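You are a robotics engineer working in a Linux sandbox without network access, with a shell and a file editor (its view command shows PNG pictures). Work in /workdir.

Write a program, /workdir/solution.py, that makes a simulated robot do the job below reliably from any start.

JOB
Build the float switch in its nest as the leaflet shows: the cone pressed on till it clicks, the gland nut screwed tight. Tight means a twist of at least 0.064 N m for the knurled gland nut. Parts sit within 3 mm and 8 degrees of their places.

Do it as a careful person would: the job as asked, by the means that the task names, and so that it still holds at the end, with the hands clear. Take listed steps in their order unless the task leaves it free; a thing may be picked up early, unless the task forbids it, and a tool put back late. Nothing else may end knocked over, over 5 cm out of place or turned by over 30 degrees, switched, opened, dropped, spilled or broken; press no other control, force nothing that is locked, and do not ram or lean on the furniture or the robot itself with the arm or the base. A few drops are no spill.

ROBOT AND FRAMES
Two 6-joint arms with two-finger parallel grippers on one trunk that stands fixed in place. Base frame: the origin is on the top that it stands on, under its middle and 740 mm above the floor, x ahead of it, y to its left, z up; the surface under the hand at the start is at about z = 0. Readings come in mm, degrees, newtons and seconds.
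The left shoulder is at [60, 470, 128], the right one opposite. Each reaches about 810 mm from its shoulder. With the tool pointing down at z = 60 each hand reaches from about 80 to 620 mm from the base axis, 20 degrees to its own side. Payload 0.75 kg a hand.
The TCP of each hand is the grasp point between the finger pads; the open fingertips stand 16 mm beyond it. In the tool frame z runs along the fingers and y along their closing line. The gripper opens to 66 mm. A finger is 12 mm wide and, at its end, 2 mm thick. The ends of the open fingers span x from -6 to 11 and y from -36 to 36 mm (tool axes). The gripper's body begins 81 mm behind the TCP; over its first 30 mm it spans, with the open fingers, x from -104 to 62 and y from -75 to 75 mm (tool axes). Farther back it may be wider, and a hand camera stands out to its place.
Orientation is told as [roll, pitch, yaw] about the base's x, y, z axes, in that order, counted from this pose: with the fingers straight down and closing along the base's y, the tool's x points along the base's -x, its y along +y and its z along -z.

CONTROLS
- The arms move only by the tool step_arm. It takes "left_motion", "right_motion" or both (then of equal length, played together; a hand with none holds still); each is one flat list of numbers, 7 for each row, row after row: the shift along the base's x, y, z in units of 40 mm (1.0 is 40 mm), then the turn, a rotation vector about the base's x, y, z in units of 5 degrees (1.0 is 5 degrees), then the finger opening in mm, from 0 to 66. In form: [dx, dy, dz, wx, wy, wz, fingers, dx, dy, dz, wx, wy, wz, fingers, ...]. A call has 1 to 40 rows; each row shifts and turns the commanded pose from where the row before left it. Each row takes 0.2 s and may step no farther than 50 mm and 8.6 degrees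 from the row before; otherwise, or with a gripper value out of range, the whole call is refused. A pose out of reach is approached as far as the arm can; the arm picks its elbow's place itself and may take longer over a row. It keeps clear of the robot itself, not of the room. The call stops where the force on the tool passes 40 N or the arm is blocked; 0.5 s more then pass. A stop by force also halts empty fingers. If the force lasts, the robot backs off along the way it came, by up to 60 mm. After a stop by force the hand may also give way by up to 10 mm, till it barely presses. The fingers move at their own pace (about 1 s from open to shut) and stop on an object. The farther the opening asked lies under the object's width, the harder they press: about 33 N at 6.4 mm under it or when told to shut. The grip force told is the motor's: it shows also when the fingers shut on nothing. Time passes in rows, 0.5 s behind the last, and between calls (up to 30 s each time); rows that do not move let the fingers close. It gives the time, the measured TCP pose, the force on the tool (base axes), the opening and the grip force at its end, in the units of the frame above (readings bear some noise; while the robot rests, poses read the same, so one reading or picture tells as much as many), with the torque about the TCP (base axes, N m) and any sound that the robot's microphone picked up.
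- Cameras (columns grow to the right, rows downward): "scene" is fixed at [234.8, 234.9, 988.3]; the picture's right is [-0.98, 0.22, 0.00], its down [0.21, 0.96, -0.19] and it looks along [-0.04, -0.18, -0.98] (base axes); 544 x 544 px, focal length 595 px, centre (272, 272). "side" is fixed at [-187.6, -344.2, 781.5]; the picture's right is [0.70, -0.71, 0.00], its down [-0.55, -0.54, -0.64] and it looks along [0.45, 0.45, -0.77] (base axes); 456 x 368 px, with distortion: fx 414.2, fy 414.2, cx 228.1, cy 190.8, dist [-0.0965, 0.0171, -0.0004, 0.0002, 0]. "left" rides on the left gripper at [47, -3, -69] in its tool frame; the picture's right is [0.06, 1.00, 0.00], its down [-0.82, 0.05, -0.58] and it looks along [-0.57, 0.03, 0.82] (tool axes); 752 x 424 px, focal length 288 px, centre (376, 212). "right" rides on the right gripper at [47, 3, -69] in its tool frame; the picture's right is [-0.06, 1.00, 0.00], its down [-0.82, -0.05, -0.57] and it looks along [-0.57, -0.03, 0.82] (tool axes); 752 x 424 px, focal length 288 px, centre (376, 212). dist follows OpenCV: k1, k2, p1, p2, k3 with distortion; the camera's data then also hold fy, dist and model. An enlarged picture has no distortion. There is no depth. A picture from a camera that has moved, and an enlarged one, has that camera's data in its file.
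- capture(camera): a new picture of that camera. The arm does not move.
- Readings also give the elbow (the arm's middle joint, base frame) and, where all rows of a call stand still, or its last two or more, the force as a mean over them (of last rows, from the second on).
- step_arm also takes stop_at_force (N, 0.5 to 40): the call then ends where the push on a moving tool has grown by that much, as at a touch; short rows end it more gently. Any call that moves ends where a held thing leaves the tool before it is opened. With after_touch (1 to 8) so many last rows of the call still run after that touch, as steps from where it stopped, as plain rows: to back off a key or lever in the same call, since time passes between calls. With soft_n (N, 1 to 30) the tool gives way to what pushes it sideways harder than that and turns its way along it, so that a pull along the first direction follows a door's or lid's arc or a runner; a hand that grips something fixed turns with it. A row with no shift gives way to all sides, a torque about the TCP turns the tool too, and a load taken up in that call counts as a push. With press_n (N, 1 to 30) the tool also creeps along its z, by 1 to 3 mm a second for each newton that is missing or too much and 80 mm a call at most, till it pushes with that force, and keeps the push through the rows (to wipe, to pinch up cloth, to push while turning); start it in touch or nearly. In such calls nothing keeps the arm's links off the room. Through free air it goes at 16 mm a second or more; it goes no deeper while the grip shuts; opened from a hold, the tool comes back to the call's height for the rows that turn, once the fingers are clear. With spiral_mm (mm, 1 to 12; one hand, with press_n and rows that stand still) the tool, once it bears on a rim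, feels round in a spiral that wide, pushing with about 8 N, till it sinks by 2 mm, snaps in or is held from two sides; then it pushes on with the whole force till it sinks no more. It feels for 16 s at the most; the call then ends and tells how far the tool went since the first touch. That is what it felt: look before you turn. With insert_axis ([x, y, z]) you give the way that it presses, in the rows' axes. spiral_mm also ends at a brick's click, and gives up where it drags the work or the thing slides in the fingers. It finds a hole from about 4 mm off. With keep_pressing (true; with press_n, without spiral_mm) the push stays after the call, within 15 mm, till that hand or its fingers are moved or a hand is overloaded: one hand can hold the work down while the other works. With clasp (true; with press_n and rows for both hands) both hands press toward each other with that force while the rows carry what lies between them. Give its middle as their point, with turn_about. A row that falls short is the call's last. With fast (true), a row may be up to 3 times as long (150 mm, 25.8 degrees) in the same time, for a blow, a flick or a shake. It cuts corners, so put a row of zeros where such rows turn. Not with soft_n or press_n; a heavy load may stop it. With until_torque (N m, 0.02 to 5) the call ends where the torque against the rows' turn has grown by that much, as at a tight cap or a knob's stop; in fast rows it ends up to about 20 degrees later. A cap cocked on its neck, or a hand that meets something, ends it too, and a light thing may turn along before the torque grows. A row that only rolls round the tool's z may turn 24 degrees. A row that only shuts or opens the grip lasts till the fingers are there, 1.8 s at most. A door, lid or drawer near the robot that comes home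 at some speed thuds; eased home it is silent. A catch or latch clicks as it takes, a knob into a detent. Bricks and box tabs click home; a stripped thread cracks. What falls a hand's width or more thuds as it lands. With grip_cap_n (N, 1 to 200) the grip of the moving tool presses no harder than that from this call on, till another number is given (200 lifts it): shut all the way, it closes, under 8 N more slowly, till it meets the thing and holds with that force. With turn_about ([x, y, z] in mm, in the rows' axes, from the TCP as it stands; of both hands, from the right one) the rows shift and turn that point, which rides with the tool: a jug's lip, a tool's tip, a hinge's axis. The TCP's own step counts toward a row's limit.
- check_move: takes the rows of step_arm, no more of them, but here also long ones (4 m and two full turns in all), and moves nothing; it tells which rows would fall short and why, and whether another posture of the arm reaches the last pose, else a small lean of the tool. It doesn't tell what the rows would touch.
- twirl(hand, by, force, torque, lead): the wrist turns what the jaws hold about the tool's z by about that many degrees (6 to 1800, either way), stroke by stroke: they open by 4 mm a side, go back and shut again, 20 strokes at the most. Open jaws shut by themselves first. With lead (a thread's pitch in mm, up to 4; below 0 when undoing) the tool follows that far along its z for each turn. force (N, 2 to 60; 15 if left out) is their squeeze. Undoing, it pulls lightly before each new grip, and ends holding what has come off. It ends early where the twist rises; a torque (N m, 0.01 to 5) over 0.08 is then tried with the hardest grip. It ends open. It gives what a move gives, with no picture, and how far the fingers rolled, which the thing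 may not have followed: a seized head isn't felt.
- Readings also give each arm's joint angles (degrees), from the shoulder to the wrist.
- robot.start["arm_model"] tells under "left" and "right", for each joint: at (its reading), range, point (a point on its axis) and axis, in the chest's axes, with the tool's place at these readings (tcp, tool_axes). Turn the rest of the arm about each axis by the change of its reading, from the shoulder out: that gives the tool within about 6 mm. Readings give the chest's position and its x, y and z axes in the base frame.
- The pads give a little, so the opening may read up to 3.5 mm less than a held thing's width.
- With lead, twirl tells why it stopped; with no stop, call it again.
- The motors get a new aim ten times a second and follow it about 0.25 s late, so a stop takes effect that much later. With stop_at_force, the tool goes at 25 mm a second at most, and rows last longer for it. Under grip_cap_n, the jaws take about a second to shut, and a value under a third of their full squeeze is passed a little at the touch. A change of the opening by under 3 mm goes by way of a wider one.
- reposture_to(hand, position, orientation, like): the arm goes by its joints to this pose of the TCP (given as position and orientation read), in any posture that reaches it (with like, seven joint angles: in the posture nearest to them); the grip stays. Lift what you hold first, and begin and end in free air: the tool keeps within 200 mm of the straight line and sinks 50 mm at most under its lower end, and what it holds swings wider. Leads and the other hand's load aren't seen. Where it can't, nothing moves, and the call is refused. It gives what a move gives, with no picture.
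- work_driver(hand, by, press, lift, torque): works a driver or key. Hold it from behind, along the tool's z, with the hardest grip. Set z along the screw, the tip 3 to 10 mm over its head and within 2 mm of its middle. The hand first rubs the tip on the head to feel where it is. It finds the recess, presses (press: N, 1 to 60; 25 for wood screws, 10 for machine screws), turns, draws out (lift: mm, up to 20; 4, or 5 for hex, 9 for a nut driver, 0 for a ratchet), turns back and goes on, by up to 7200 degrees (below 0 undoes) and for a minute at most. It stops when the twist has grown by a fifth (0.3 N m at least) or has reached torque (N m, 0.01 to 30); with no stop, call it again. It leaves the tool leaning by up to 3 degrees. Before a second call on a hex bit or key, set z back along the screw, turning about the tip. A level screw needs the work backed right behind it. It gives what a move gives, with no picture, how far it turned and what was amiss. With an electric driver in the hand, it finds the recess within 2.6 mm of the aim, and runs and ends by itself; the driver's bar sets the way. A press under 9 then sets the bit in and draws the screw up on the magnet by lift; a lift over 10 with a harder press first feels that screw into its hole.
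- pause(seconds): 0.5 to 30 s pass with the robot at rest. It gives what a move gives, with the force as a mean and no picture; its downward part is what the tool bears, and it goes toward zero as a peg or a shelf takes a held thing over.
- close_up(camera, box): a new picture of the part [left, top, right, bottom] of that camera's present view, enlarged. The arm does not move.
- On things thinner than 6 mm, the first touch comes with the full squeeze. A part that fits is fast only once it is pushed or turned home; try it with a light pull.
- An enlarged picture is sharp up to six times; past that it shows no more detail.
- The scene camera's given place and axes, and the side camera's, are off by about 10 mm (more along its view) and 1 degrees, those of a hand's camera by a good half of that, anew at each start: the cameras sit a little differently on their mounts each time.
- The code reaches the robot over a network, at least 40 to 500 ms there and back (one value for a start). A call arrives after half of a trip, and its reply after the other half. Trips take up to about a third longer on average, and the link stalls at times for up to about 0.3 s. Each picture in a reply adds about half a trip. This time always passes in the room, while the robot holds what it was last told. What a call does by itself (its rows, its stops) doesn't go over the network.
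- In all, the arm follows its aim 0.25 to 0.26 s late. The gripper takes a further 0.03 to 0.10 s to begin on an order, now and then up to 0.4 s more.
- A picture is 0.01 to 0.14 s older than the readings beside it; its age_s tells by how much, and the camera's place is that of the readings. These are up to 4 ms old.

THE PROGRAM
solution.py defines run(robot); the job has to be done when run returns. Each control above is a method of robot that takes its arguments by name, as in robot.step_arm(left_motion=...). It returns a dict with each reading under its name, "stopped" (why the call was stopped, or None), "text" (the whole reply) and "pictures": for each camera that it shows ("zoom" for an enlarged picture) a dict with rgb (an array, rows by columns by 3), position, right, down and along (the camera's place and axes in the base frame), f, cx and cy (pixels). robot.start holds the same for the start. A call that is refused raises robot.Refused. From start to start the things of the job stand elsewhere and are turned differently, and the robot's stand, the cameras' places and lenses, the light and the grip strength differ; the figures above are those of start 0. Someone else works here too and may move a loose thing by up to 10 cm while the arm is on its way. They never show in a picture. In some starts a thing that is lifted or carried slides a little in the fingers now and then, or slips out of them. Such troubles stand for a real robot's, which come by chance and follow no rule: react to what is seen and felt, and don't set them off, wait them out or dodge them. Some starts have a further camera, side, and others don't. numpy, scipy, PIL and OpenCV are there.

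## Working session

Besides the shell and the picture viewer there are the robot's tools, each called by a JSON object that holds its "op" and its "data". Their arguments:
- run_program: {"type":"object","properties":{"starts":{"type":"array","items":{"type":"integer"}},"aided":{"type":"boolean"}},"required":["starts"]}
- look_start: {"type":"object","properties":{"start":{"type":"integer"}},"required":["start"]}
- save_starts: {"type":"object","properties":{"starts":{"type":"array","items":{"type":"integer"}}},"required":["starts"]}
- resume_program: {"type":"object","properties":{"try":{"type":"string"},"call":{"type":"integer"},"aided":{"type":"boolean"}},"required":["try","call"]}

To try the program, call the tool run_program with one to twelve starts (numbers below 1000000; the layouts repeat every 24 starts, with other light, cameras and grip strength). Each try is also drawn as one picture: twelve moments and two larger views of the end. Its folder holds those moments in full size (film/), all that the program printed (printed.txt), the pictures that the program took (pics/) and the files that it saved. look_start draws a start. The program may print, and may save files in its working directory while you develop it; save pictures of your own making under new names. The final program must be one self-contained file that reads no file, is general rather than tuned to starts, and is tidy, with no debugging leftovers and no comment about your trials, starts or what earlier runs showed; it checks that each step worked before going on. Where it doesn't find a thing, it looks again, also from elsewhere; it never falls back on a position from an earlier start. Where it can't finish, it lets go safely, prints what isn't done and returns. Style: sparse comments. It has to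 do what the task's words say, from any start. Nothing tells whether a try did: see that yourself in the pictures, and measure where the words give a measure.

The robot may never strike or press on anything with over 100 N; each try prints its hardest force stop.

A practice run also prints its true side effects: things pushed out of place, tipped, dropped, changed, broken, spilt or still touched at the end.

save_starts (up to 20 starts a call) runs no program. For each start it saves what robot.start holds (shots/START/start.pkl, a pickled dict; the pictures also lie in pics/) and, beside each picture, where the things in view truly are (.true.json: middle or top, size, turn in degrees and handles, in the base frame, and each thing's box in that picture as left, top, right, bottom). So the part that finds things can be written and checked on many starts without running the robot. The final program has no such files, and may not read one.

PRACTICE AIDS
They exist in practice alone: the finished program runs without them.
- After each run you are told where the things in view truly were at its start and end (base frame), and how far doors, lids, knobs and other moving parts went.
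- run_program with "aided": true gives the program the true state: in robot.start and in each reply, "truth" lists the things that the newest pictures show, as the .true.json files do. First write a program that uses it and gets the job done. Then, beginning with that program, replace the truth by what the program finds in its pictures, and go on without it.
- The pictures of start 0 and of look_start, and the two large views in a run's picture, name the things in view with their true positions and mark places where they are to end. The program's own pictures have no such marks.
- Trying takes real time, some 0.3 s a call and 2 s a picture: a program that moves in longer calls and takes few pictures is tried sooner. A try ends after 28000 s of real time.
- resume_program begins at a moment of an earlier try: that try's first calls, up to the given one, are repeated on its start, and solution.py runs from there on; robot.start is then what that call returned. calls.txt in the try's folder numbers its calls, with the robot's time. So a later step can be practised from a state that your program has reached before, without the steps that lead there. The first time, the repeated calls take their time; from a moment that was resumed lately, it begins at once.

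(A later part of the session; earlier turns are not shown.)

View /workdir/runs/046_start19/film.png

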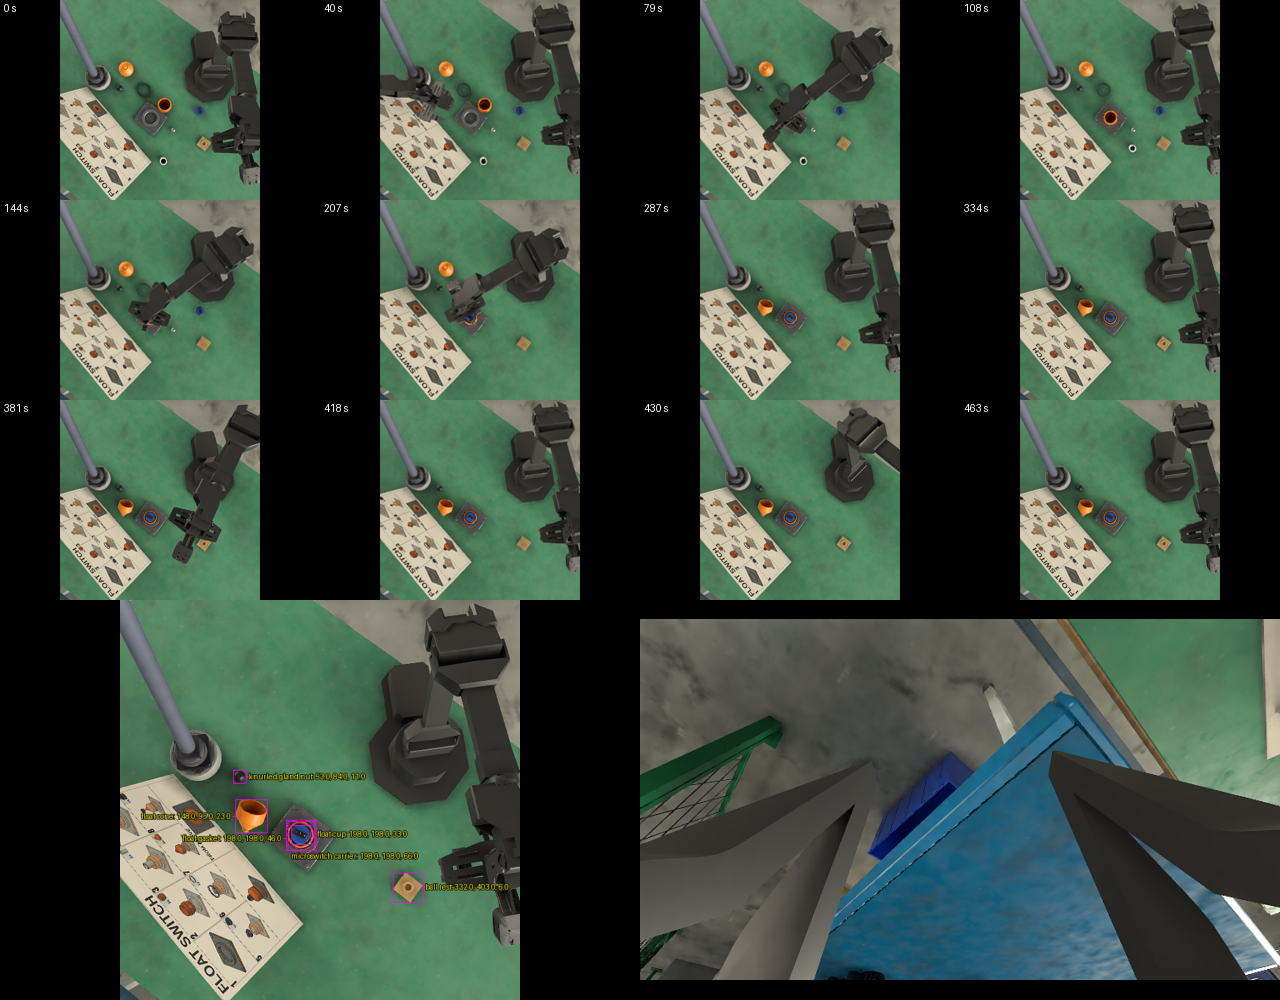

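```bash
cd /workdir && cat dev/slides.py; python3 dev/slides.py 2>&1 | tail -40; grep -l "held thing left" runs/*/log.txt; grep -c . runs/046_start62/log.txt; grep "ball" runs/046_start62/log.txt | cut -c1-170 | tail -12
```

```text
import re,glob,sys
tips=dict(cup=38,guide=43,carrier=6,gasket=2,cone=51,nut=7)
for f in sorted(sum([glob.glob(f'/workdir/runs/{p}*/log.txt') for p in sys.argv[1:]],[])):
    out=[];cur=None
    for l in open(f):
        m=re.match(r'pick\((\w+).*-> (True|False)',l)
        if m: cur=m[1]; out.append([cur]); continue
        if l.startswith(('insert','set_fingers')): 
            if l.startswith('insert'): cur=None
        m=re.match(r'\s+\[\d+\] (\w+) sup ([\d.]+) n \d+ loc 0.00 at \[(.*?)\] tilt \[(.*?)\]',l)
        if m and m[1]==cur and cur in tips:
            p=[float(v) for v in m[3].split()]; t=[float(v) for v in m[4].split()]
            if abs(p[1])<3 and abs(p[0])<40: out[-1].append((p[2]-16-tips[cur],p[0],t[0]))
    print(f.split('/')[-2],' | '.join(f"{o[0]} {o[1][0]:.1f}"+(f">{o[-1][0]:.1f}" if abs(o[-1][0]-o[1][0])>.8 else '')+(f" x{o[-1][1]:.0f} t{o[-1][2]:.0f}" if abs(o[-1][2])>2.5 else '') for o in out if len(o)>1))
runs/041_start63/log.txt
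runs/046_start19/log.txt
runs/046_start305/log.txt
406
survey((guide)) -> None {'nest': [200.0, 196.0, 0.0], 'cone': [128.0, -78.0, 0.0], 'carrier': [434.0, 291.0, 0.0], 'rest': [335.0, 399.0, 0.0], 'nut': [51.0, 114.0, 0.0],
== (ball) #110 t190
choose(ball, [233.78 311.97   0.  ], True) -> ((left, 4.36, 0.00), 78.99)  #110(+0) t190
   [44] ball sup 0.45 n 37 loc 0.90 at [234.49 311.94  -0.26] tilt [-0. -0.] yaw -0
   [45] ball sup 0.30 n 58 loc 0.81 at [234.2  311.91  -0.27] tilt [-0.01  0.  ] yaw -0
grasp(left, ball, [234.2  311.91  -0.26], 25) -> None  #121(+2) t205
pick(ball) -> True gap 18.2 offsets [-0.17  0.48  0.3  -1.18 -1.63  1.87] #121(+11) t205
landmark(left, ., ball, [199.8  196.26  12.  ]) -> [198.75 197.17  12.14]  #123(+0) t209
landmark(left, ., ball, [198.75 197.17  12.14]) -> [199.04 197.07  12.13]  #126(+0) t211
landmark(left, ., ball, [199.8  196.26  12.  ]) -> [199.15 196.85  11.83]  #135(+0) t223
inspect(left, ball) -> True  #135(+2) t223
add(ball) -> None  #135(+25) t223
```

```bash
cd /workdir && sed -i 's/guide=43,carrier=6/guide=42,carrier=4/' dev/slides.py && python3 dev/slides.py 044 046; grep -A8 "^== (ball)" runs/046_start62/log.txt | head -3; sed -n '/^== (ball)/,/^== (gasket)/p' runs/046_start62/log.txt | grep "^   \[\|inspect\|set_f" | cut -c1-130
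```

```text
044_start10 cup -1.0 | guide -0.1 x-7 t12 | carrier -0.6 | gasket -0.1 | cone -1.5 | cone -1.9 | nut -2.4
044_start51 cup -1.4 | guide -1.1 x-10 t15 | carrier -1.3 | gasket 1.3 x1 t13 | cone -1.7 | nut 0.8
044_start53 cup -1.5 | guide -0.7 | carrier 0.5 | gasket 0.5>3.4 x-1 t29 | cone -1.0 x-8 t12 | cone 1.7 | nut -1.8>0.4 | nut -1.3
044_start54 cup -1.7>-3.8 | guide 0.3 | carrier -0.1 | gasket 1.7 x1 t13 | cone -0.7 | nut -2.9
044_start56 cup -0.8 | guide -0.6 | carrier -0.3 | gasket 0.9 x2 t-14 | cone -0.8 | nut -3.0
044_start57 cup -1.4 | guide -0.6 | carrier 0.1 | gasket 0.8 | cone 5.2 | nut -1.7
044_start58 cup -0.3 | guide -1.0 x-7 t12 | carrier -0.3 | gasket -1.3 | cone -0.9 | cone -0.1 | nut -3.3
044_start59 cup -1.6 x9 t-12 | guide -2.4 | carrier -0.3 x-0 t12 | gasket 1.2>2.0 x-1 t30 | cone -0.1 | nut -4.0
044_start60 cup 0.4 | guide -0.6 x-12 t17 | carrier 0.8 x2 t11 | gasket 0.1 x2 t-13 | cone -1.3 | nut -3.6
044_start61 cup -2.2 | guide -1.4 | carrier -0.1 | gasket -1.6 | cone -1.0 | nut -3.1
044_start62 
044_start63 cup -0.8 | guide -0.5 x-10 t14 | carrier 0.9 | gasket -0.1>0.8 x1 t21 | cone -1.1 | nut -2.9
046_start19 cup 0.2 | guide -1.2 | carrier 0.3 x1 t12 | gasket -0.5
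046_start302 cup -0.5 | guide -0.4 | carrier -0.9 | gasket -0.8 | cone -2.0 | nut -2.7
046_start305 cup -0.4 | guide 5.3 | carrier -0.6 | gasket -0.1>0.9 | cone -1.0 | cone -0.8 | nut -3.1
046_start307 cup -0.8 | guide -0.1 | carrier 3.7 x-1 t12 | gasket 0.5 | cone 0.0 | nut -1.3
046_start62 cup -0.7 | guide -1.5 | carrier 0.6 | gasket -1.1 | cone -1.8 | nut -1.8
046_start64 cup -1.4 | guide -0.7>0.2 x-2 t3 | carrier -0.3 | gasket -1.1 | cone -1.4 | nut -2.9
046_start65 cup 0.8 | guide 0.2 | carrier -1.6 | gasket -1.7 | cone -0.7 | cone -0.6 | nut -1.9
046_start67 cup 0.0 | guide -0.6 | carrier 0.6>-0.3 x1 t13 | gasket -0.9 | cone 0.0 | nut -2.8
046_start69 cup -1.2 | guide 0.2 | carrier 5.0 x3 t-3 | gasket -1.0 | cone -0.6 | nut -1.7
046_start70 cup -0.1 | guide 1.6 | carrier -1.0 | gasket -1.2 | cone -1.0>-2.3 | nut -2.2
046_start71 cup 0.7 x11 t-13 | guide -0.6 | carrier 1.1 | gasket 0.0 | cone -1.0 | nut -1.8
046_start72 cup -0.4 | guide -1.0 | carrier 1.0 | gasket -1.4 | cone -1.3 | nut -1.4 x2 t-11 | nut -3.7
== (ball) #110 t190
choose(ball, [233.78 311.97   0.  ], True) -> ((left, 4.36, 0.00), 78.99)  #110(+0) t190
travel(left, [233.26 310.56  78.  ]) -> None miss [ 0.54 -0.11 -2.46  0.3  -0.58 -0.27] stance [-42.69 235.27  80.46 -67.04  -0.48] #111(+1) t194
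   [44] ball sup 0.45 n 37 loc 0.90 at [234.49 311.94  -0.26] tilt [-0. -0.] yaw -0
   [45] ball sup 0.30 n 58 loc 0.81 at [234.2  311.91  -0.27] tilt [-0.01  0.  ] yaw -0
set_fingers(0) -> None gap 18.2 sq 27.6 F [ 2.8 -3.1  5.6] z 18.4 #120(+1) t203
   [46] guide sup 0.57 n 155 loc 0.00 at [198.78 197.18  12.16] tilt [-0.03 -0.01] yaw 59
   [47] guide sup 0.60 n 115 loc 0.00 at [199.03 197.07  12.15] tilt [ 0.   -0.01] yaw 59
set_fingers(24.50) -> None gap 24.2 sq 0.0 F [ 2.  -2.7  1.1] z 80.4 #132(+1) t219
   [48] guide sup 0.81 n 192 loc 0.00 at [199.17 196.81  11.8 ] tilt [-0.03  0.04] yaw 59
inspect(left, ball) -> True  #135(+2) t223
   [49] carrier sup 0.68 n 169 loc 0.87 at [434.73 291.26   2.04] tilt [-0.03 -0.1 ] yaw 115
   [50] carrier sup 0.71 n 287 loc 0.84 at [434.8  290.52   1.72] tilt [-0.17  0.01] yaw 115
set_fingers(0) -> None gap 36.8 sq 28.1 F [-3.7  2.2  4. ] z 22.0 #144(+1) t239
   [51] carrier sup 0.72 n 198 loc 0.00 at [ 1.57 -0.08 20.61] tilt [-0.91  0.43] yaw -175
   [51] guide sup 0.16 n 26 loc 0.00 at [199.5  196.51  12.08] tilt [0.   0.02] yaw 59
   [51] cup sup 0.74 n 268 loc 0.00 at [199.63 196.86   8.08] tilt [0.04 0.04] yaw 59
   [52] carrier sup 0.73 n 200 loc 0.00 at [ 1.67 -0.11 20.45] tilt [-0.87  0.43] yaw -175
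   [52] guide sup 0.08 n 17 loc 0.00 at [199.46 196.18  12.07] tilt [-0.01  0.  ] yaw 59
   [52] cup sup 0.77 n 289 loc 0.00 at [199.59 197.04   8.13] tilt [0.06 0.07] yaw 59
   [53] carrier sup 0.72 n 198 loc 0.00 at [ 1.53 -0.04 20.66] tilt [-0.96  0.35] yaw -175
set_fingers(42.50) -> None gap 42.8 sq 0.1 F [ 1.4 -3.2  2.3] z 76.5 #163(+1) t262
   [54] guide sup 0.00 n 0 loc 0.00 at [199.73 195.77  12.  ] tilt [0. 0.] yaw 59
   [54] cup sup 0.80 n 415 loc 0.00 at [199.62 196.92   7.4 ] tilt [-0.01  0.15] yaw 59
   [55] carrier sup 0.80 n 197 loc 0.00 at [199.83 197.52  54.02] tilt [-0.06 -0.19] yaw 59
inspect(left, carrier) -> True  #166(+2) t266
```

```bash
cd /workdir; ls; ls dev; wc -l dev/[a-h]_*.py
```

```text
dev
dev_before_042
pics
runs
shots
solution.py
start0
a_geom.py
b_models.py
build.py
c_fit.py
d_room.py
e1.py
e2.py
e3.py
e4.py
e5.py
e6.py
e_arm.py
ed.py
f_calibrate.py
fits23.pkl
g_bench.py
h_job.py
kin.py
lg.sh
lib.py
log_nest23.pkl
log_parts23.pkl
n1.py
n10.py
n11.py
n2.py
n3.py
n4.py
n5.py
n6.py
n7.py
n8.py
n9.py
n_base.py
n_lib.py
nl.py
nt.sh
obs23.pkl
play.pkl
play.py
slides.py
t1.py
t10.py
t11.py
t12.py
t13.py
t14.py
t15.py
t16.py
t17.py
t18.py
t19.py
t2.py
t20.py
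t21.py
t22.py
t3.py
t4.py
t5.py
t6.py
t7.py
t8.py
t9.py
t_fing.py
t_fing2.py
u.py
vs.py
x_base.py
z_debug.py
  224 dev/a_geom.py
   54 dev/b_models.py
  269 dev/c_fit.py
  166 dev/d_room.py
  171 dev/e_arm.py
   81 dev/f_calibrate.py
  285 dev/g_bench.py
  598 dev/h_job.py
 1848 total
```

```bash
cd /workdir; cat dev/h_job.py
```

```text
# ---------------------------------------------------------------- the job

YAWS = np.arange(36) * 10 * DEG
LEANS = np.array([0, 12, -12, 24, -24, 34, -34]) * DEG
SLANTS = [pointing_down((-7, 0, 9), yaw, lean * DEG) @ Pose((-2.5, 0, -16)) for yaw, lean in ((0, -45), (math.pi, 35))]
RIM = 58  # the height of the cup's rim, inside which the fingers can't open
PITCH = 1.5
FREE_TURN, FULL_TURN = 2135 * DEG, 2165 * DEG  # the fingers' turn till the nut bears, and till it is hard down
CREEP = 14 * DEG  # the float may turn along in its nest by this much meanwhile
SNUG, TIGHT = 0.075, 0.11  # N m


def clearly(name):
    """The share of a part's edges that a picture bears out when the fit is right."""
    return 0.63 if name in ("carrier", "cone") else 0.48


def grip_pose(name, place, yaw, lean):
    tips = max(PARTS[name].tips, RIM + 2.5 - place.p[2] if name == "carrier" and place.p[2] > 50 else 0)
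    tips += 4 * abs(math.sin(lean))
    return pointing_down(place.p + UP * tips, yaw, lean) @ Pose((0 if name == "nut" else -1.5, 0, -16))


class Job:
    def __init__(self, robot):
        self.bench = Bench(robot)
        self.practised, self.tried, self.done = set(), [], []
        self.arm = self.bench.arms["left"]
        self.carried, self.clicked, self.turned = None, False, 0.0
        self.steps = [("finding the parts", self.begin), ("clearing the nest", self.clear_nest),
                      *((f"fitting the {part.title}", partial(self.add, name)) for name, part in PARTS.items()),
                      ("tightening the gland nut", self.tighten)]

    # -- getting to know the bench

    def begin(self):
        bench = self.bench
        bench.sight_mast()
        bench.sight_leaflet()
        bench.survey(["nest", *PARTS])
        if bench.missing("nest"):
            raise Failed("the nest isn't to be seen")
        for arm in sorted(bench.arms.values(), key=lambda a: norm(a.linkage.shoulder - bench.place("nest").p)):
            self.practise(arm, "nest")

    def take(self, arm):
        """Gives the bench to one arm."""
        self.bench.park(self.bench.other(arm))
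        self.arm = arm

    def practise(self, arm, name):
        """Looks at a thing from three sides, which shows the errors of this arm's joints and camera."""
        bench, taken, seen, mounted = self.bench, [], 0, False
        for far in (140, 105, 105, 170, 130, 200):
            poses = [pointing_down(bench.place(name).p + UP * 10, yaw, lean) @ Pose((0.3 * far - 28, 0, -far))
                     for yaw in YAWS for lean in LEANS]
            stances = np.array([arm.linkage.stance(pose) for pose in poses])
            clear = bench.room(arm, alone=True).clearance(stances)
            novelty = np.min([abs(wrap(stances[:, 3] - s[3])) + 2 * abs(stances[:, 4] - s[4]) for s in taken] or [0], 0)
            merit = np.minimum(clear, 35 if seen else 60) + 12 * np.minimum(novelty, 2) - 20 * abs(stances[:, 4])
            merit[clear < (15 if seen else 25)] = -np.inf
            k = np.argmax(merit)
            if np.isinf(merit[k]):
                continue
            self.take(arm)
            bench.travel(arm, poses[k], comfort=50 if seen else 70)
            taken.append(stances[k])
            mounted |= bench.sight_fingers(arm)
            seen += bool(bench.sight(arm.side, name, 3))
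            if mounted and seen >= 3:
                self.practised.add(arm.side)
                bench.sight_leaflet()
                return
        if name != "nest":
            bench.loose.pop(name, None)
            raise Failed(f"the {arm.side} hand's camera doesn't make out the {name}")

    # -- choosing a grip

    def clearances(self, arm, name, poses, rises, without):
        """The least clearance of each pose on its way straight up."""
        room = self.bench.room(arm, PARTS[name].opening, (None, None), without, alone=True)
        stances = np.array([arm.linkage.stance(pose) for pose in poses])
        return np.min([room.clearance(stances + [0, 0, rise, 0, 0]) for rise in rises], 0)

    def pick_clearances(self, arm, name, place, lean):
        poses = [grip_pose(name, place, yaw, lean) for yaw in YAWS]
        if name not in self.bench.built:
            return self.clearances(arm, name, poses, (0, 12, 25, 50), [name])
        off_centre = place.p - self.bench.place("nest").p
        beside = np.array([36 - 5 * abs(off_centre[:2] @ pose.R[:2, 1]) for pose in poses])
        return np.minimum(self.clearances(arm, name, poses, (0, 12, 25, 50), ["nest", *self.bench.built]), beside)

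    def seat(self, name):
        return self.bench.place("nest") @ upright(UP * PARTS[name].seat, CREEP)

    def hover(self, name):
        """How far over its seat a part clears what is built."""
        return max([20] + [PARTS[n].seat + PARTS[n].height for n in self.done]) + 20 - PARTS[name].seat

    def fit_clearances(self, arm, name, poses):
        rise = self.hover(name)
        return self.clearances(arm, name, poses, (0, rise / 2, rise), ["nest", *self.bench.built])

    def sweep(self, arm):
        """The widest run of rolls, first and last, in which a hand can turn the nut."""
        rolls = np.arange(155, -156, -10) * DEG
        bearing = arm.linkage.stance(self.seat("nut"))[0]
        poses = [grip_pose("nut", self.seat("nut"), bearing + roll, 0) for roll in rolls]
        runs, count = ndimage.label(self.fit_clearances(arm, "nut", poses) > 12)
        rolls = max([rolls[:1]] + [rolls[runs == k + 1] for k in range(count)], key=len)
        return rolls[0], rolls[-1]

    def choose(self, name, place, to_fit=True):
        """The grip (arm, yaw, lean) that leaves most room at the part and at the nest, and that room."""
        options = []
        for arm in self.bench.arms.values():
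            stretch = max(arm.linkage.stance(self.seat(name))[1] - 460, 0) / 15 * to_fit
            for lean in LEANS[:1 if to_fit and name in ("cone", "nut") else None]:
                room = pick = self.pick_clearances(arm, name, place, lean)
                if to_fit and pick.max() > -50:
                    there = self.fit_clearances(arm, name, [grip_pose(name, self.seat(name), y, lean) for y in YAWS])
                    steps = round((self.seat(name).yaw - place.yaw) / (10 * DEG))
                    turned = np.maximum(np.roll(there, -steps), np.roll(there, 18 - steps))
                    room = np.minimum(pick, turned if name == "carrier" else there.max())
                merit = np.minimum(room, 30) + 0.05 * pick - 30 * abs(lean) + 2 * (arm is self.arm) - stretch
                merit = merit - 60 * abs(np.cos(YAWS) * place.R[1, 2] - np.sin(YAWS) * place.R[0, 2])
                for tried in self.tried:
                    if tried[0] is arm:
                        merit = merit - 12 * np.exp(-(wrap(YAWS - tried[1]) / 0.6) ** 2)
                k = np.argmax(merit)
                options.append((merit[k], room[k], (arm, YAWS[k], lean)))
        _, room, grip = max(options, key=lambda option: option[0])
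        return grip, room

    # -- picking up and setting down

    def pick(self, name, to_fit=True):
        """Picks a part up. Tells whether the grip will also do at the nest."""
        bench, part = self.bench, PARTS[name]
        while True:
            if bench.missing(name):
                bench.survey([name])
            if bench.missing(name):
                raise Failed(f"the {part.title} isn't to be seen")
            if "fallen " + name in bench.loose:
                self.stand_up()
            planned = bench.place(name)
            (arm, yaw, lean), room = self.choose(name, planned, to_fit)
            if to_fit and room < 6:
                return self.pick(name, False)
            if room < 0:
                raise Failed(f"no hand gets at the {part.title}")
            if arm.side in self.practised:
                break
            self.practise(arm, name)
        self.take(arm)
        self.tried.append((arm, yaw))
        arm.opening = part.opening
        over = part.height - part.tips
        bench.travel(arm, grip_pose(name, planned, yaw, lean).shifted(UP * max(over + 28, 62 - part.tips)))
        place = self.look_at(arm, name, 20)
        if norm((place.p - planned.p)[:2]) > 20:
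            raise Failed(f"the {part.title} has been moved")
        arm.settle(grip_pose(name, place, yaw, lean).shifted(UP * (over + 7)), 2.0, slop=3)
        place = self.look_at(arm, name, 4)
        goal = grip_pose(name, place, yaw, lean)
        arm.settle(goal.shifted(UP * (over + 4)), 1.2, slop=6)
        arm.straight(goal.shifted(UP), 6)
        arm.settle(goal, 0.9)
        self.grasp(arm, name, place if name in bench.built else upright(place.p, place.yaw), 25)
        return to_fit

    def grasp(self, arm, name, place, rise):
        part = PARTS[name]
        arm.set_fingers(0)
        if not part.width - 5 < arm.gap < part.width + 2:
            raise Failed(f"the fingers don't close on the {part.title}")
        hold = arm.pose.inv() @ place
        arm.held, arm.hold = name, hold.shifted([0, -hold(UP * part.tips)[1], 0])
        for known in (self.bench.loose, self.bench.built):
            known.pop(name, None)
            known.pop("fallen " + name, None)
        arm.straight(arm.pose.shifted(UP * rise), 8)
        self.check_hold(arm)

    def look_at(self, arm, name, margin):
        place = self.bench.sight(arm.side, name, margin)
        if not place:
            self.bench.loose.pop(name, None)
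            raise Failed(f"the {name} isn't where it was")
        return place

    def stand_up(self):
        """Grips the fallen guide at a slant, so that a quarter turn of the hand stands it on its end."""
        bench, name, part = self.bench, "fallen guide", PARTS["guide"]

        def rate(option):
            arm, end, slant = option
            stance = arm.linkage.stance(bench.place(name) @ end @ slant)
            room = bench.room(arm, part.opening, (None, None), [name], alone=True)
            return min(room.clearance(stance + np.outer((0, 20, 45), (0, 0, 1, 0, 0))).min(), 30) - 3 * abs(stance[3])

        arm, end, slant = option = max(((a, upright((0, 0, 0), yaw), s) for a in bench.arms.values()
                                        for yaw in (0, math.pi) for s in SLANTS), key=rate)
        if rate(option) < -5:
            raise Failed("no hand gets at the fallen guide")
        if arm.side not in self.practised:
            self.practise(arm, name)
        self.take(arm)
        arm.opening = part.opening
        place = bench.place(name)
        bench.travel(arm, (place @ end @ slant).shifted(UP * 45))
        for margin, rise, tolerance in ((15, 30, 2.0), (4, 0, 1.0)):
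            seen = self.look_at(arm, name, margin)
            place = upright(seen.p, place.yaw + wrap(seen.yaw - place.yaw, math.pi))
            arm.settle((place @ end @ slant).shifted(UP * rise), tolerance, slop=2)
        self.grasp(arm, "guide", place @ end @ ON_ITS_SIDE, 45)
        self.set_down(arm)

    def check_hold(self, arm):
        if arm.gap < 7:
            name, arm.held = arm.held, None
            raise Failed(f"the {PARTS[name].title} has slipped out of the fingers")

    def feel_hold(self, arm, view=None):
        """Measures how the part lies in the fingers."""
        name, part = arm.held, PARTS[arm.held]
        self.check_hold(arm)
        if name == "ball":
            return
        view = view or self.bench.view(arm.side, (arm.pose @ arm.hold)(cube(UP * part.height / 2, part.radius + 15)))
        tool, seen = arm.pose, view.camera
        hiders = [(solids, tool.inv() @ pose) for solids, pose in self.bench.hiders(arm.side, name, tool.p)]
        view.camera = tool.inv() @ seen
        wide = [5, 1, 5, 0.015, 0.04 if name == "nut" else 0.12, 0.06 if arm.gap > part.width - 5 else 0.3]
        found = refit(view, SHAPES[name], arm.hold, [1.5, 0.7, 1.5, 0.008, 0.012, 0.02], wide, hiders,
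                      0 if name == "nut" else clearly(name) - 0.08)
        view.camera = seen
        if found.support > 0.3:
            arm.hold = found.pose

    def let_go(self, arm):
        part = PARTS[arm.held]
        arm.set_fingers(part.width + 4.5)
        if arm.gap < arm.opening - 1:  # they press on something from inside, and would take it along
            arm.set_fingers(min(arm.gap - 0.8, arm.opening - 3.1))
        arm.held = None
        arm.straight(arm.pose.shifted(UP * (part.height - part.tips + 20)), 6)

    def set_down(self, arm):
        """Stands the held part on the mat, where it can be picked up for the nest."""
        bench, name, options = self.bench, arm.held, []
        self.feel_hold(arm)
        for spot in bench.free_spots(PARTS[name].radius + 15):
            poses = [upright(spot, yaw) @ arm.hold.inv() for yaw in YAWS]
            clear = np.minimum(self.clearances(arm, name, poses, (0, 25, 50), []), 40)
            if clear.max() > 5:
                rolls = np.array([arm.linkage.stance(pose)[3] for pose in poses])
                yaw = YAWS[np.argmax(clear - abs(rolls - arm.stance[3]))]
                options.append((min(clear.max(), self.choose(name, upright(spot, yaw))[1]), upright(spot, yaw)))
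                if options[-1][0] > 25 - len(options) / 3:
                    break
        if not options:
            raise Failed(f"there is no room to set the {PARTS[name].title} down")
        place = max(options, key=lambda option: option[0])[1]
        bench.travel(arm, place.shifted(UP * 25) @ arm.hold.inv())
        self.feel_hold(arm)
        arm.settle(place.shifted(UP * 5) @ arm.hold.inv(), 3.0, slop=4)
        arm.straight(place.shifted(-UP * 1.5) @ arm.hold.inv(), 2)
        self.check_hold(arm)
        felt = Fit(upright((arm.pose @ arm.hold).p * [1, 1, 0], place.yaw), information=np.diag([0.3, 0.3, 0, 0, 0, 300]))
        bench.enter(arm.side, name, bench.calibration.camera(arm.side), felt, True)
        self.let_go(arm)
        self.look_at(arm, name, 12)

    # -- fitting

    def landmark(self, arm, view, name, target):
        """Gives a part's seat as this arm sees it, going by the nearest thing under it that shows well."""
        bench = self.bench
        shift = target.p - self.seat(name).p
        for mark in (n for n in dict.fromkeys([PARTS[name].onto, "cup", "nest"]) if n == "nest" or n in self.done):
            place = bench.place(mark)
            found = fit(view, SHAPES[mark], place.shifted(shift), [2.5, 2.5, 0.9, 0.005, 0.005, 0.01],
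                        bench.hiders(arm.side, mark, place.p), 80)
            if found.support > 0.35 and found.count > 60:
                level = min(PARTS[name].mouth - place.p[2], 20 if mark == "nest" else PARTS[mark].height)
                x, y, _ = found.pose(UP * level)
                return Pose((x, y, PARTS[name].seat + 0.85 * (found.pose.p - place.p)[2]), target.R)

    def take_aim(self, arm, target):
        """Looks at the held part and at what it goes into."""
        name, part = arm.held, PARTS[arm.held]
        foot = (arm.pose @ arm.hold).p
        around = np.vstack([cube(foot + UP * part.height / 2, np.array([part.radius + 6] * 2 + [part.height / 2])),
                            cube(target.p * [1, 1, 0] + UP * 15, np.array([50, 50, 8]))])
        view = self.bench.view(arm.side, around)
        self.feel_hold(arm, view)
        target = self.landmark(arm, view, name, target)
        if not target:
            raise Failed(f"the seat of the {part.title} doesn't show")
        return target

    def bring(self, arm):
        """Carries the held part over its seat. Gives the seat's pose."""
        name, seat = arm.held, self.seat(arm.held)
        yaws = seat.yaw + np.array([0, math.pi]) if name == "carrier" else YAWS
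        poses = [upright(seat.p, yaw) @ arm.hold.inv() for yaw in yaws]
        rolls = np.array([arm.linkage.stance(pose)[3] for pose in poses])
        clear = self.fit_clearances(arm, name, poses)
        if clear.max() < 2:
            raise Failed(f"this grip on the {PARTS[name].title} won't do at the nest")
        merit = np.minimum(clear, 45) - 2 * abs(rolls - arm.stance[3]) - 100 * (clear < 2)
        target = upright(seat.p, yaws[np.argmax(merit)])
        self.bench.travel(arm, target.shifted(UP * self.hover(name)) @ arm.hold.inv())
        return self.take_aim(arm, target)

    def line_up(self, arm, target):
        """Holds the part just over the mouth of its seat, upright and centred."""
        name, part = arm.held, PARTS[arm.held]
        above = UP * (part.mouth - part.seat + 3.5)
        if self.hover(name) > above[2] + 15:
            arm.settle(target.shifted(UP * self.hover(name)) @ arm.hold.inv(), 1.5, arm.hold.p, 4)
        for tolerance in (1.0, 0.5, 0.5):
            arm.settle(target.shifted(above) @ arm.hold.inv(), tolerance, arm.hold.p, 2)
            before = target.p - arm.hold.p
            target = self.take_aim(arm, target)
            if norm(target.p - arm.hold.p - before) < 1.5:
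                break
        arm.settle(target.shifted(above) @ arm.hold.inv(), 0.8 if name == "ball" else 0.45, arm.hold.p, 2.5)
        return target

    def insert(self, arm, target):
        """Lowers the part into its seat. The ball, the gasket and the carrier go the last of the way by their weight."""
        name, part = arm.held, PARTS[arm.held]
        tips = arm.hold.inv()((2.5, 0, 16))[2]
        depth = {"ball": 0, "gasket": 4, "carrier": min(max(part.mouth + tips - RIM - 2, 3.5), 5.5), "nut": 1}
        depth = depth.get(name, part.mouth - part.seat)
        mouth = target.shifted(UP * (part.mouth - part.seat))

        def short():
            return (arm.pose @ arm.hold).p[2] - mouth.p[2] + depth

        arm.lower(mouth.p - UP * {"ball": 0, "gasket": 3}.get(name, 1.5), arm.hold.p)
        if name == "carrier":
            arm.lower(mouth.p - UP * depth, arm.hold.p)
            if short() > 2:
                arm.bear(3)
        elif name not in ("ball", "gasket"):
            arm.straight(mouth.shifted(-UP * (depth + 1)) @ arm.hold.inv(), 2.5)
            for force in {"cone": (12, 22), "nut": (4,)}.get(name, (3, 8)):
                if arm.heard and force > 12 if name == "cone" else short() < 1.0:
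                    break
                arm.bear(force)
        if arm.strain.any():
            arm.bear(0)
        self.clicked |= name == "cone" and arm.heard
        self.feel_hold(arm)
        return self.clicked if name == "cone" else short() < 2.8 and tilt_of((arm.pose @ arm.hold).R) < 5 * DEG

    def fit_in(self, arm):
        name, part = arm.held, PARTS[arm.held]
        self.carried, arm.heard = name, False
        target = self.bring(arm)
        for _ in range(3):
            target = self.line_up(arm, target)
            if self.insert(arm, target):
                break
            arm.straight(target.shifted(UP * (part.mouth - part.seat + 6)) @ arm.hold.inv(), 4)
            target = self.take_aim(arm, target)
        else:
            raise Failed(f"the {part.title} doesn't go home")
        self.let_go(arm)
        if not self.inspect(arm, name):
            raise Failed(f"the {part.title} doesn't sit in its place")

    def hangs(self, name):
        """Tells whether this is the gasket, caught askew round the cup's neck."""
        built = self.bench.built
        return name == "gasket" and name in built and norm(built[name].p[:2]) < 2 and built[name].p[2] < 56

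    def press_gasket(self, arm):
        """Pushes the gasket down the neck with the fingertips, one of them on its high side."""
        bench, seat = self.bench, self.seat("gasket")
        poses = [grip_pose("gasket", seat, yaw, 0) for yaw in YAWS]
        lean = unit(bench.place("gasket").R[:2, 2] + 1e-6)
        merit = [10 * abs(pose.R[:2, 1] @ lean) - abs(arm.linkage.stance(pose)[3] - arm.stance[3]) / 2 for pose in poses]
        yaw = YAWS[np.argmax(np.minimum(self.fit_clearances(arm, "gasket", poses), 15) + merit)]
        arm.opening = 55.5
        bench.travel(arm, grip_pose("gasket", seat.shifted(UP * 50), yaw, 0))
        for tolerance in (1.0, 0.5):
            seat = self.landmark(arm, bench.view(arm.side, cube(seat.p - UP * 10, 45)), "gasket", seat)
            if not seat:
                raise Failed("the seat of the gasket doesn't show")
            arm.settle(grip_pose("gasket", seat.shifted(UP * 23), yaw, 0), tolerance, slop=2)
        for rise in (15, 8):
            arm.lower(grip_pose("gasket", seat.shifted(UP * rise), yaw, 0).p, (0, 0, 0))
        del bench.built["gasket"]
        arm.straight(arm.pose.shifted(UP * 35), 6)

    def overlook(self, arm, name):
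        """Takes the hand's camera over a part's seat, and then over it from other sides. Gives the pictures."""
        part, taken = PARTS[name], []
        top = self.bench.place("nest").p + UP * max(part.seat + part.height, part.mouth)
        poses = [pointing_down(top, yaw) @ Pose((-24, 0, -62)) for yaw in YAWS]
        stances = np.array([arm.linkage.stance(pose) for pose in poses])
        for _ in range(3):
            clear = self.bench.room(arm).clearance(stances)
            wish = np.min([abs(stances[:, 3] - roll) for roll in taken], 0) if taken else -abs(stances[:, 3] - arm.stance[3])
            k = np.argmax(np.where(clear > 20, np.minimum(wish, 1.5), clear - 100))
            taken.append(stances[k, 3])
            self.bench.travel(arm, poses[k])
            yield self.bench.view(arm.side, cube(top / [1, 1, 2], np.array([50, 50, top[2] / 2])))

    def sight_in_seat(self, arm, view, name, due):
        """Fits a part that should stand at due on the nest. Gives its pose relative to that."""
        bench, part = self.bench, PARTS[name]
        bench.built[name] = due
        place, seat = bench.place(name), self.landmark(arm, view, name, self.seat(name))
        del bench.built[name]
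        if not seat:
            return Fit(Pose())
        place = place.shifted(seat.p - self.seat(name).p)
        if name == "ball":
            ring = np.array([(math.cos(a), math.sin(a), 0) for a in YAWS])
            inner, rim = (np.median(view.sample(view.project(place.p + points)[None])[..., 1])
                          for points in (ring * 3 + UP * 19, ring * 12 + UP * (part.mouth - part.seat)))
            return Fit(Pose(), float(inner > 0.3 * rim))
        found = refit(view, SHAPES[name], place, [1, 1, 1.2, 0.01, 0.01, 0.05], [3, 3, 6, 0.09, 0.09, 0.1],
                      bench.hiders(arm.side, name, place.p), clearly(name))
        return Fit(place.inv() @ found.pose, found.support)

    def inspect(self, arm, name):
        """Tells whether a part sits in its place. One that lies askew there is noted as such."""
        part = PARTS[name]
        due, middle = upright(UP * (part.seat + (self.nut_rise() if name == "nut" else 0)), CREEP), UP * part.height / 2
        off, tilt = {"cone": (4.5, 8), "nut": (4.5, 15)}.get(name, (2.8, 6))  # these two hardly show them from above
        best, home = Fit(None, 0.38), False
        for view in self.overlook(arm, name):
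            found = self.sight_in_seat(arm, view, name, due)
            if found.support > best.support - (0 if home else 0.05):
                best = found
                home = norm(best.pose(middle) - middle) < off and tilt_of(best.pose.R) < tilt * DEG
                home &= name != "cone" or self.clicked
            if home and best.support > clearly(name):
                break
        if home:
            self.bench.built[name] = due @ upright((0, 0, 0), wrap(best.pose.yaw, math.pi))
        elif best.pose and not (name == "cone" and self.clicked):
            self.bench.built[name] = due @ best.pose
        return home

    # -- the nut

    def nut_rise(self):
        return PITCH * max(FREE_TURN - self.turned, 0) / (2 * math.pi)

    def grip_nut(self, arm, seat, aside=0.0):
        """Grips the nut with the hand rolled back as far as there is room."""
        first = self.sweep(arm)[0]
        if first - arm.stance[3] > 5 * DEG:
            arm.roll(arm.stance[3] - first)
        goal = grip_pose("nut", seat.shifted(UP * self.nut_rise()), arm.linkage.stance(seat)[0] + first, 0)
        arm.settle(goal @ Pose((0, aside, 0)), 1.0)
        arm.set_fingers(0)
        if abs(arm.gap - PARTS["nut"].width + 1) > 3:
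            raise Failed("the gland nut isn't in the fingers")

    def turn_nut(self, arm, angle, pace, torque, push=0.28):
        """Tells whether the torque stopped the turn. The push, a share of the squeeze, holds the float in its nest."""
        before = arm.stance[3]
        arm.bear(push * arm.squeeze)
        free = arm.roll(max(min(angle, before - self.sweep(arm)[1]), 3 * DEG), pace, until_torque=torque)
        self.turned += before - arm.stance[3]
        return not free

    def free_nut(self, arm):
        before = arm.stance[3]
        arm.bear(0)
        self.turned += before - arm.stance[3]
        arm.set_fingers(PARTS["nut"].opening)

    def wind(self, arm, seat, goal, margin, torque, push=0.28):
        stalls = 0
        while self.turned < goal - margin and stalls < 2:
            self.grip_nut(arm, seat)
            stalls = stalls + 1 if self.turn_nut(arm, goal - self.turned, 21 * DEG, torque, push) else 0
            self.free_nut(arm)

    def pull_tight(self, arm, seat):
        """Turns in small steps till the twist has shown twice. Gripped off centre, the float leans and holds best."""
        stalls = signs = 0
        for _ in range(8):
            self.grip_nut(arm, seat, 5.5)
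            lowest = arm.pose.p[2] - 3.5
            for _ in range(8):
                stalled = self.turn_nut(arm, 6.5 * DEG, 3.3 * DEG, TIGHT)
                stalls, signs = stalls + stalled, signs + (stalled or arm.twist > TIGHT + 0.025)
                tight = stalls > 1 or signs > 1 and self.turned > FULL_TURN + 8 * DEG
                if tight or arm.pose.p[2] < lowest:
                    break
            self.free_nut(arm)
            if tight:
                return
        raise Failed("the gland nut doesn't get tight")

    def tighten(self):
        bench = self.bench
        arm = max(bench.arms.values(), key=lambda a: np.subtract(*self.sweep(a)) * (1.6 if a is self.arm else 1))
        self.take(arm)
        arm.opening = PARTS["nut"].opening
        yaw = arm.linkage.stance(self.seat("nut"))[0] + self.sweep(arm)[0]
        above = grip_pose("nut", self.seat("nut").shifted(UP * (self.nut_rise() + 30)), yaw, 0)
        bench.travel(arm, above)
        seat = self.landmark(arm, bench.view(arm.side, cube(above.p * [1, 1, 0.4], 55)), "nut", self.seat("nut"))
        if not seat:
            raise Failed("the cone doesn't show")
        arm.settle(grip_pose("nut", seat.shifted(UP * (self.nut_rise() + 18)), yaw, 0), 1.2, slop=4)
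        self.wind(arm, seat, FREE_TURN, 8 * DEG, SNUG)
        self.pull_tight(arm, seat)
        # The whole float is turned on in its nest till the carrier in it lies square.
        square = FULL_TURN + bench.built["carrier"].yaw
        square += math.pi * math.ceil((self.turned - square - 7 * DEG) / math.pi)
        self.wind(arm, seat, square, 4 * DEG, 2 * TIGHT, 0)
        arm.straight(arm.pose.shifted(UP * 35), 6)
        if self.nut_rise() > 0.7 or not self.inspect(arm, "nut"):
            raise Failed("the gland nut binds before it is down on the cone")

    # -- the steps

    def back_off(self):
        """After a mishap: lifts the hand clear, and sets down what it holds."""
        arm = self.arm
        if not arm.held:
            arm.set_fingers(max(arm.opening, min(arm.gap + 8, 66)))
        if arm.pose.p[2] < 150:
            arm.straight(arm.pose.shifted(UP * min(160 - arm.pose.p[2], 50)), 6)
        if arm.held:
            self.set_down(arm)

    def attempt(self, step):
        """Does a step, and after a mishap does it again."""
        self.tried = []
        for again in range(5):
            try:
                if again:
                    self.back_off()
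                return step()
            except Failed as mishap:
                print(f"Mishap: {mishap}. Trying again.")
        self.back_off()
        step()

    def clear_nest(self):
        if "ball" in self.bench.built:
            self.pick("ball", False)
            self.set_down(self.arm)

    def add(self, name):
        if self.hangs(name):
            self.press_gasket(self.arm)
        if not (self.carried == name and self.bench.missing(name) and self.inspect(self.arm, name)):
            if self.hangs(name):
                raise Failed("the gasket hangs askew on the neck")
            if name == "cone" and self.clicked:
                raise Failed("the cone has clicked, but doesn't show in its place")
            self.carried = None
            if not self.pick(name):
                self.set_down(self.arm)
                self.pick(name)
            self.fit_in(self.arm)
        self.done.append(name)

    def put_away(self):
        """Lowers what the hand still holds till something bears it, and lets go."""
        arm = self.arm
        if arm.held:
            arm.straight(arm.pose.shifted(-UP * (arm.pose @ arm.hold).p[2]), 4, stop_at_force=12)
            self.let_go(arm)

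    def run(self):
        while self.steps:
            try:
                self.attempt(self.steps[0][1])
            except (Failed, self.bench.robot.Refused) as mishap:
                print(f"Giving up: {mishap}. Not done: {', '.join(title for title, _ in self.steps)}.")
                break
            self.steps.pop(0)
        for withdraw in [self.back_off, self.put_away] * bool(self.steps) + [partial(self.bench.park, self.arm)]:
            try:
                withdraw()
            except (Failed, self.bench.robot.Refused) as mishap:
                print(f"While withdrawing: {mishap}.")


def run(robot):
    Job(robot).run()
```

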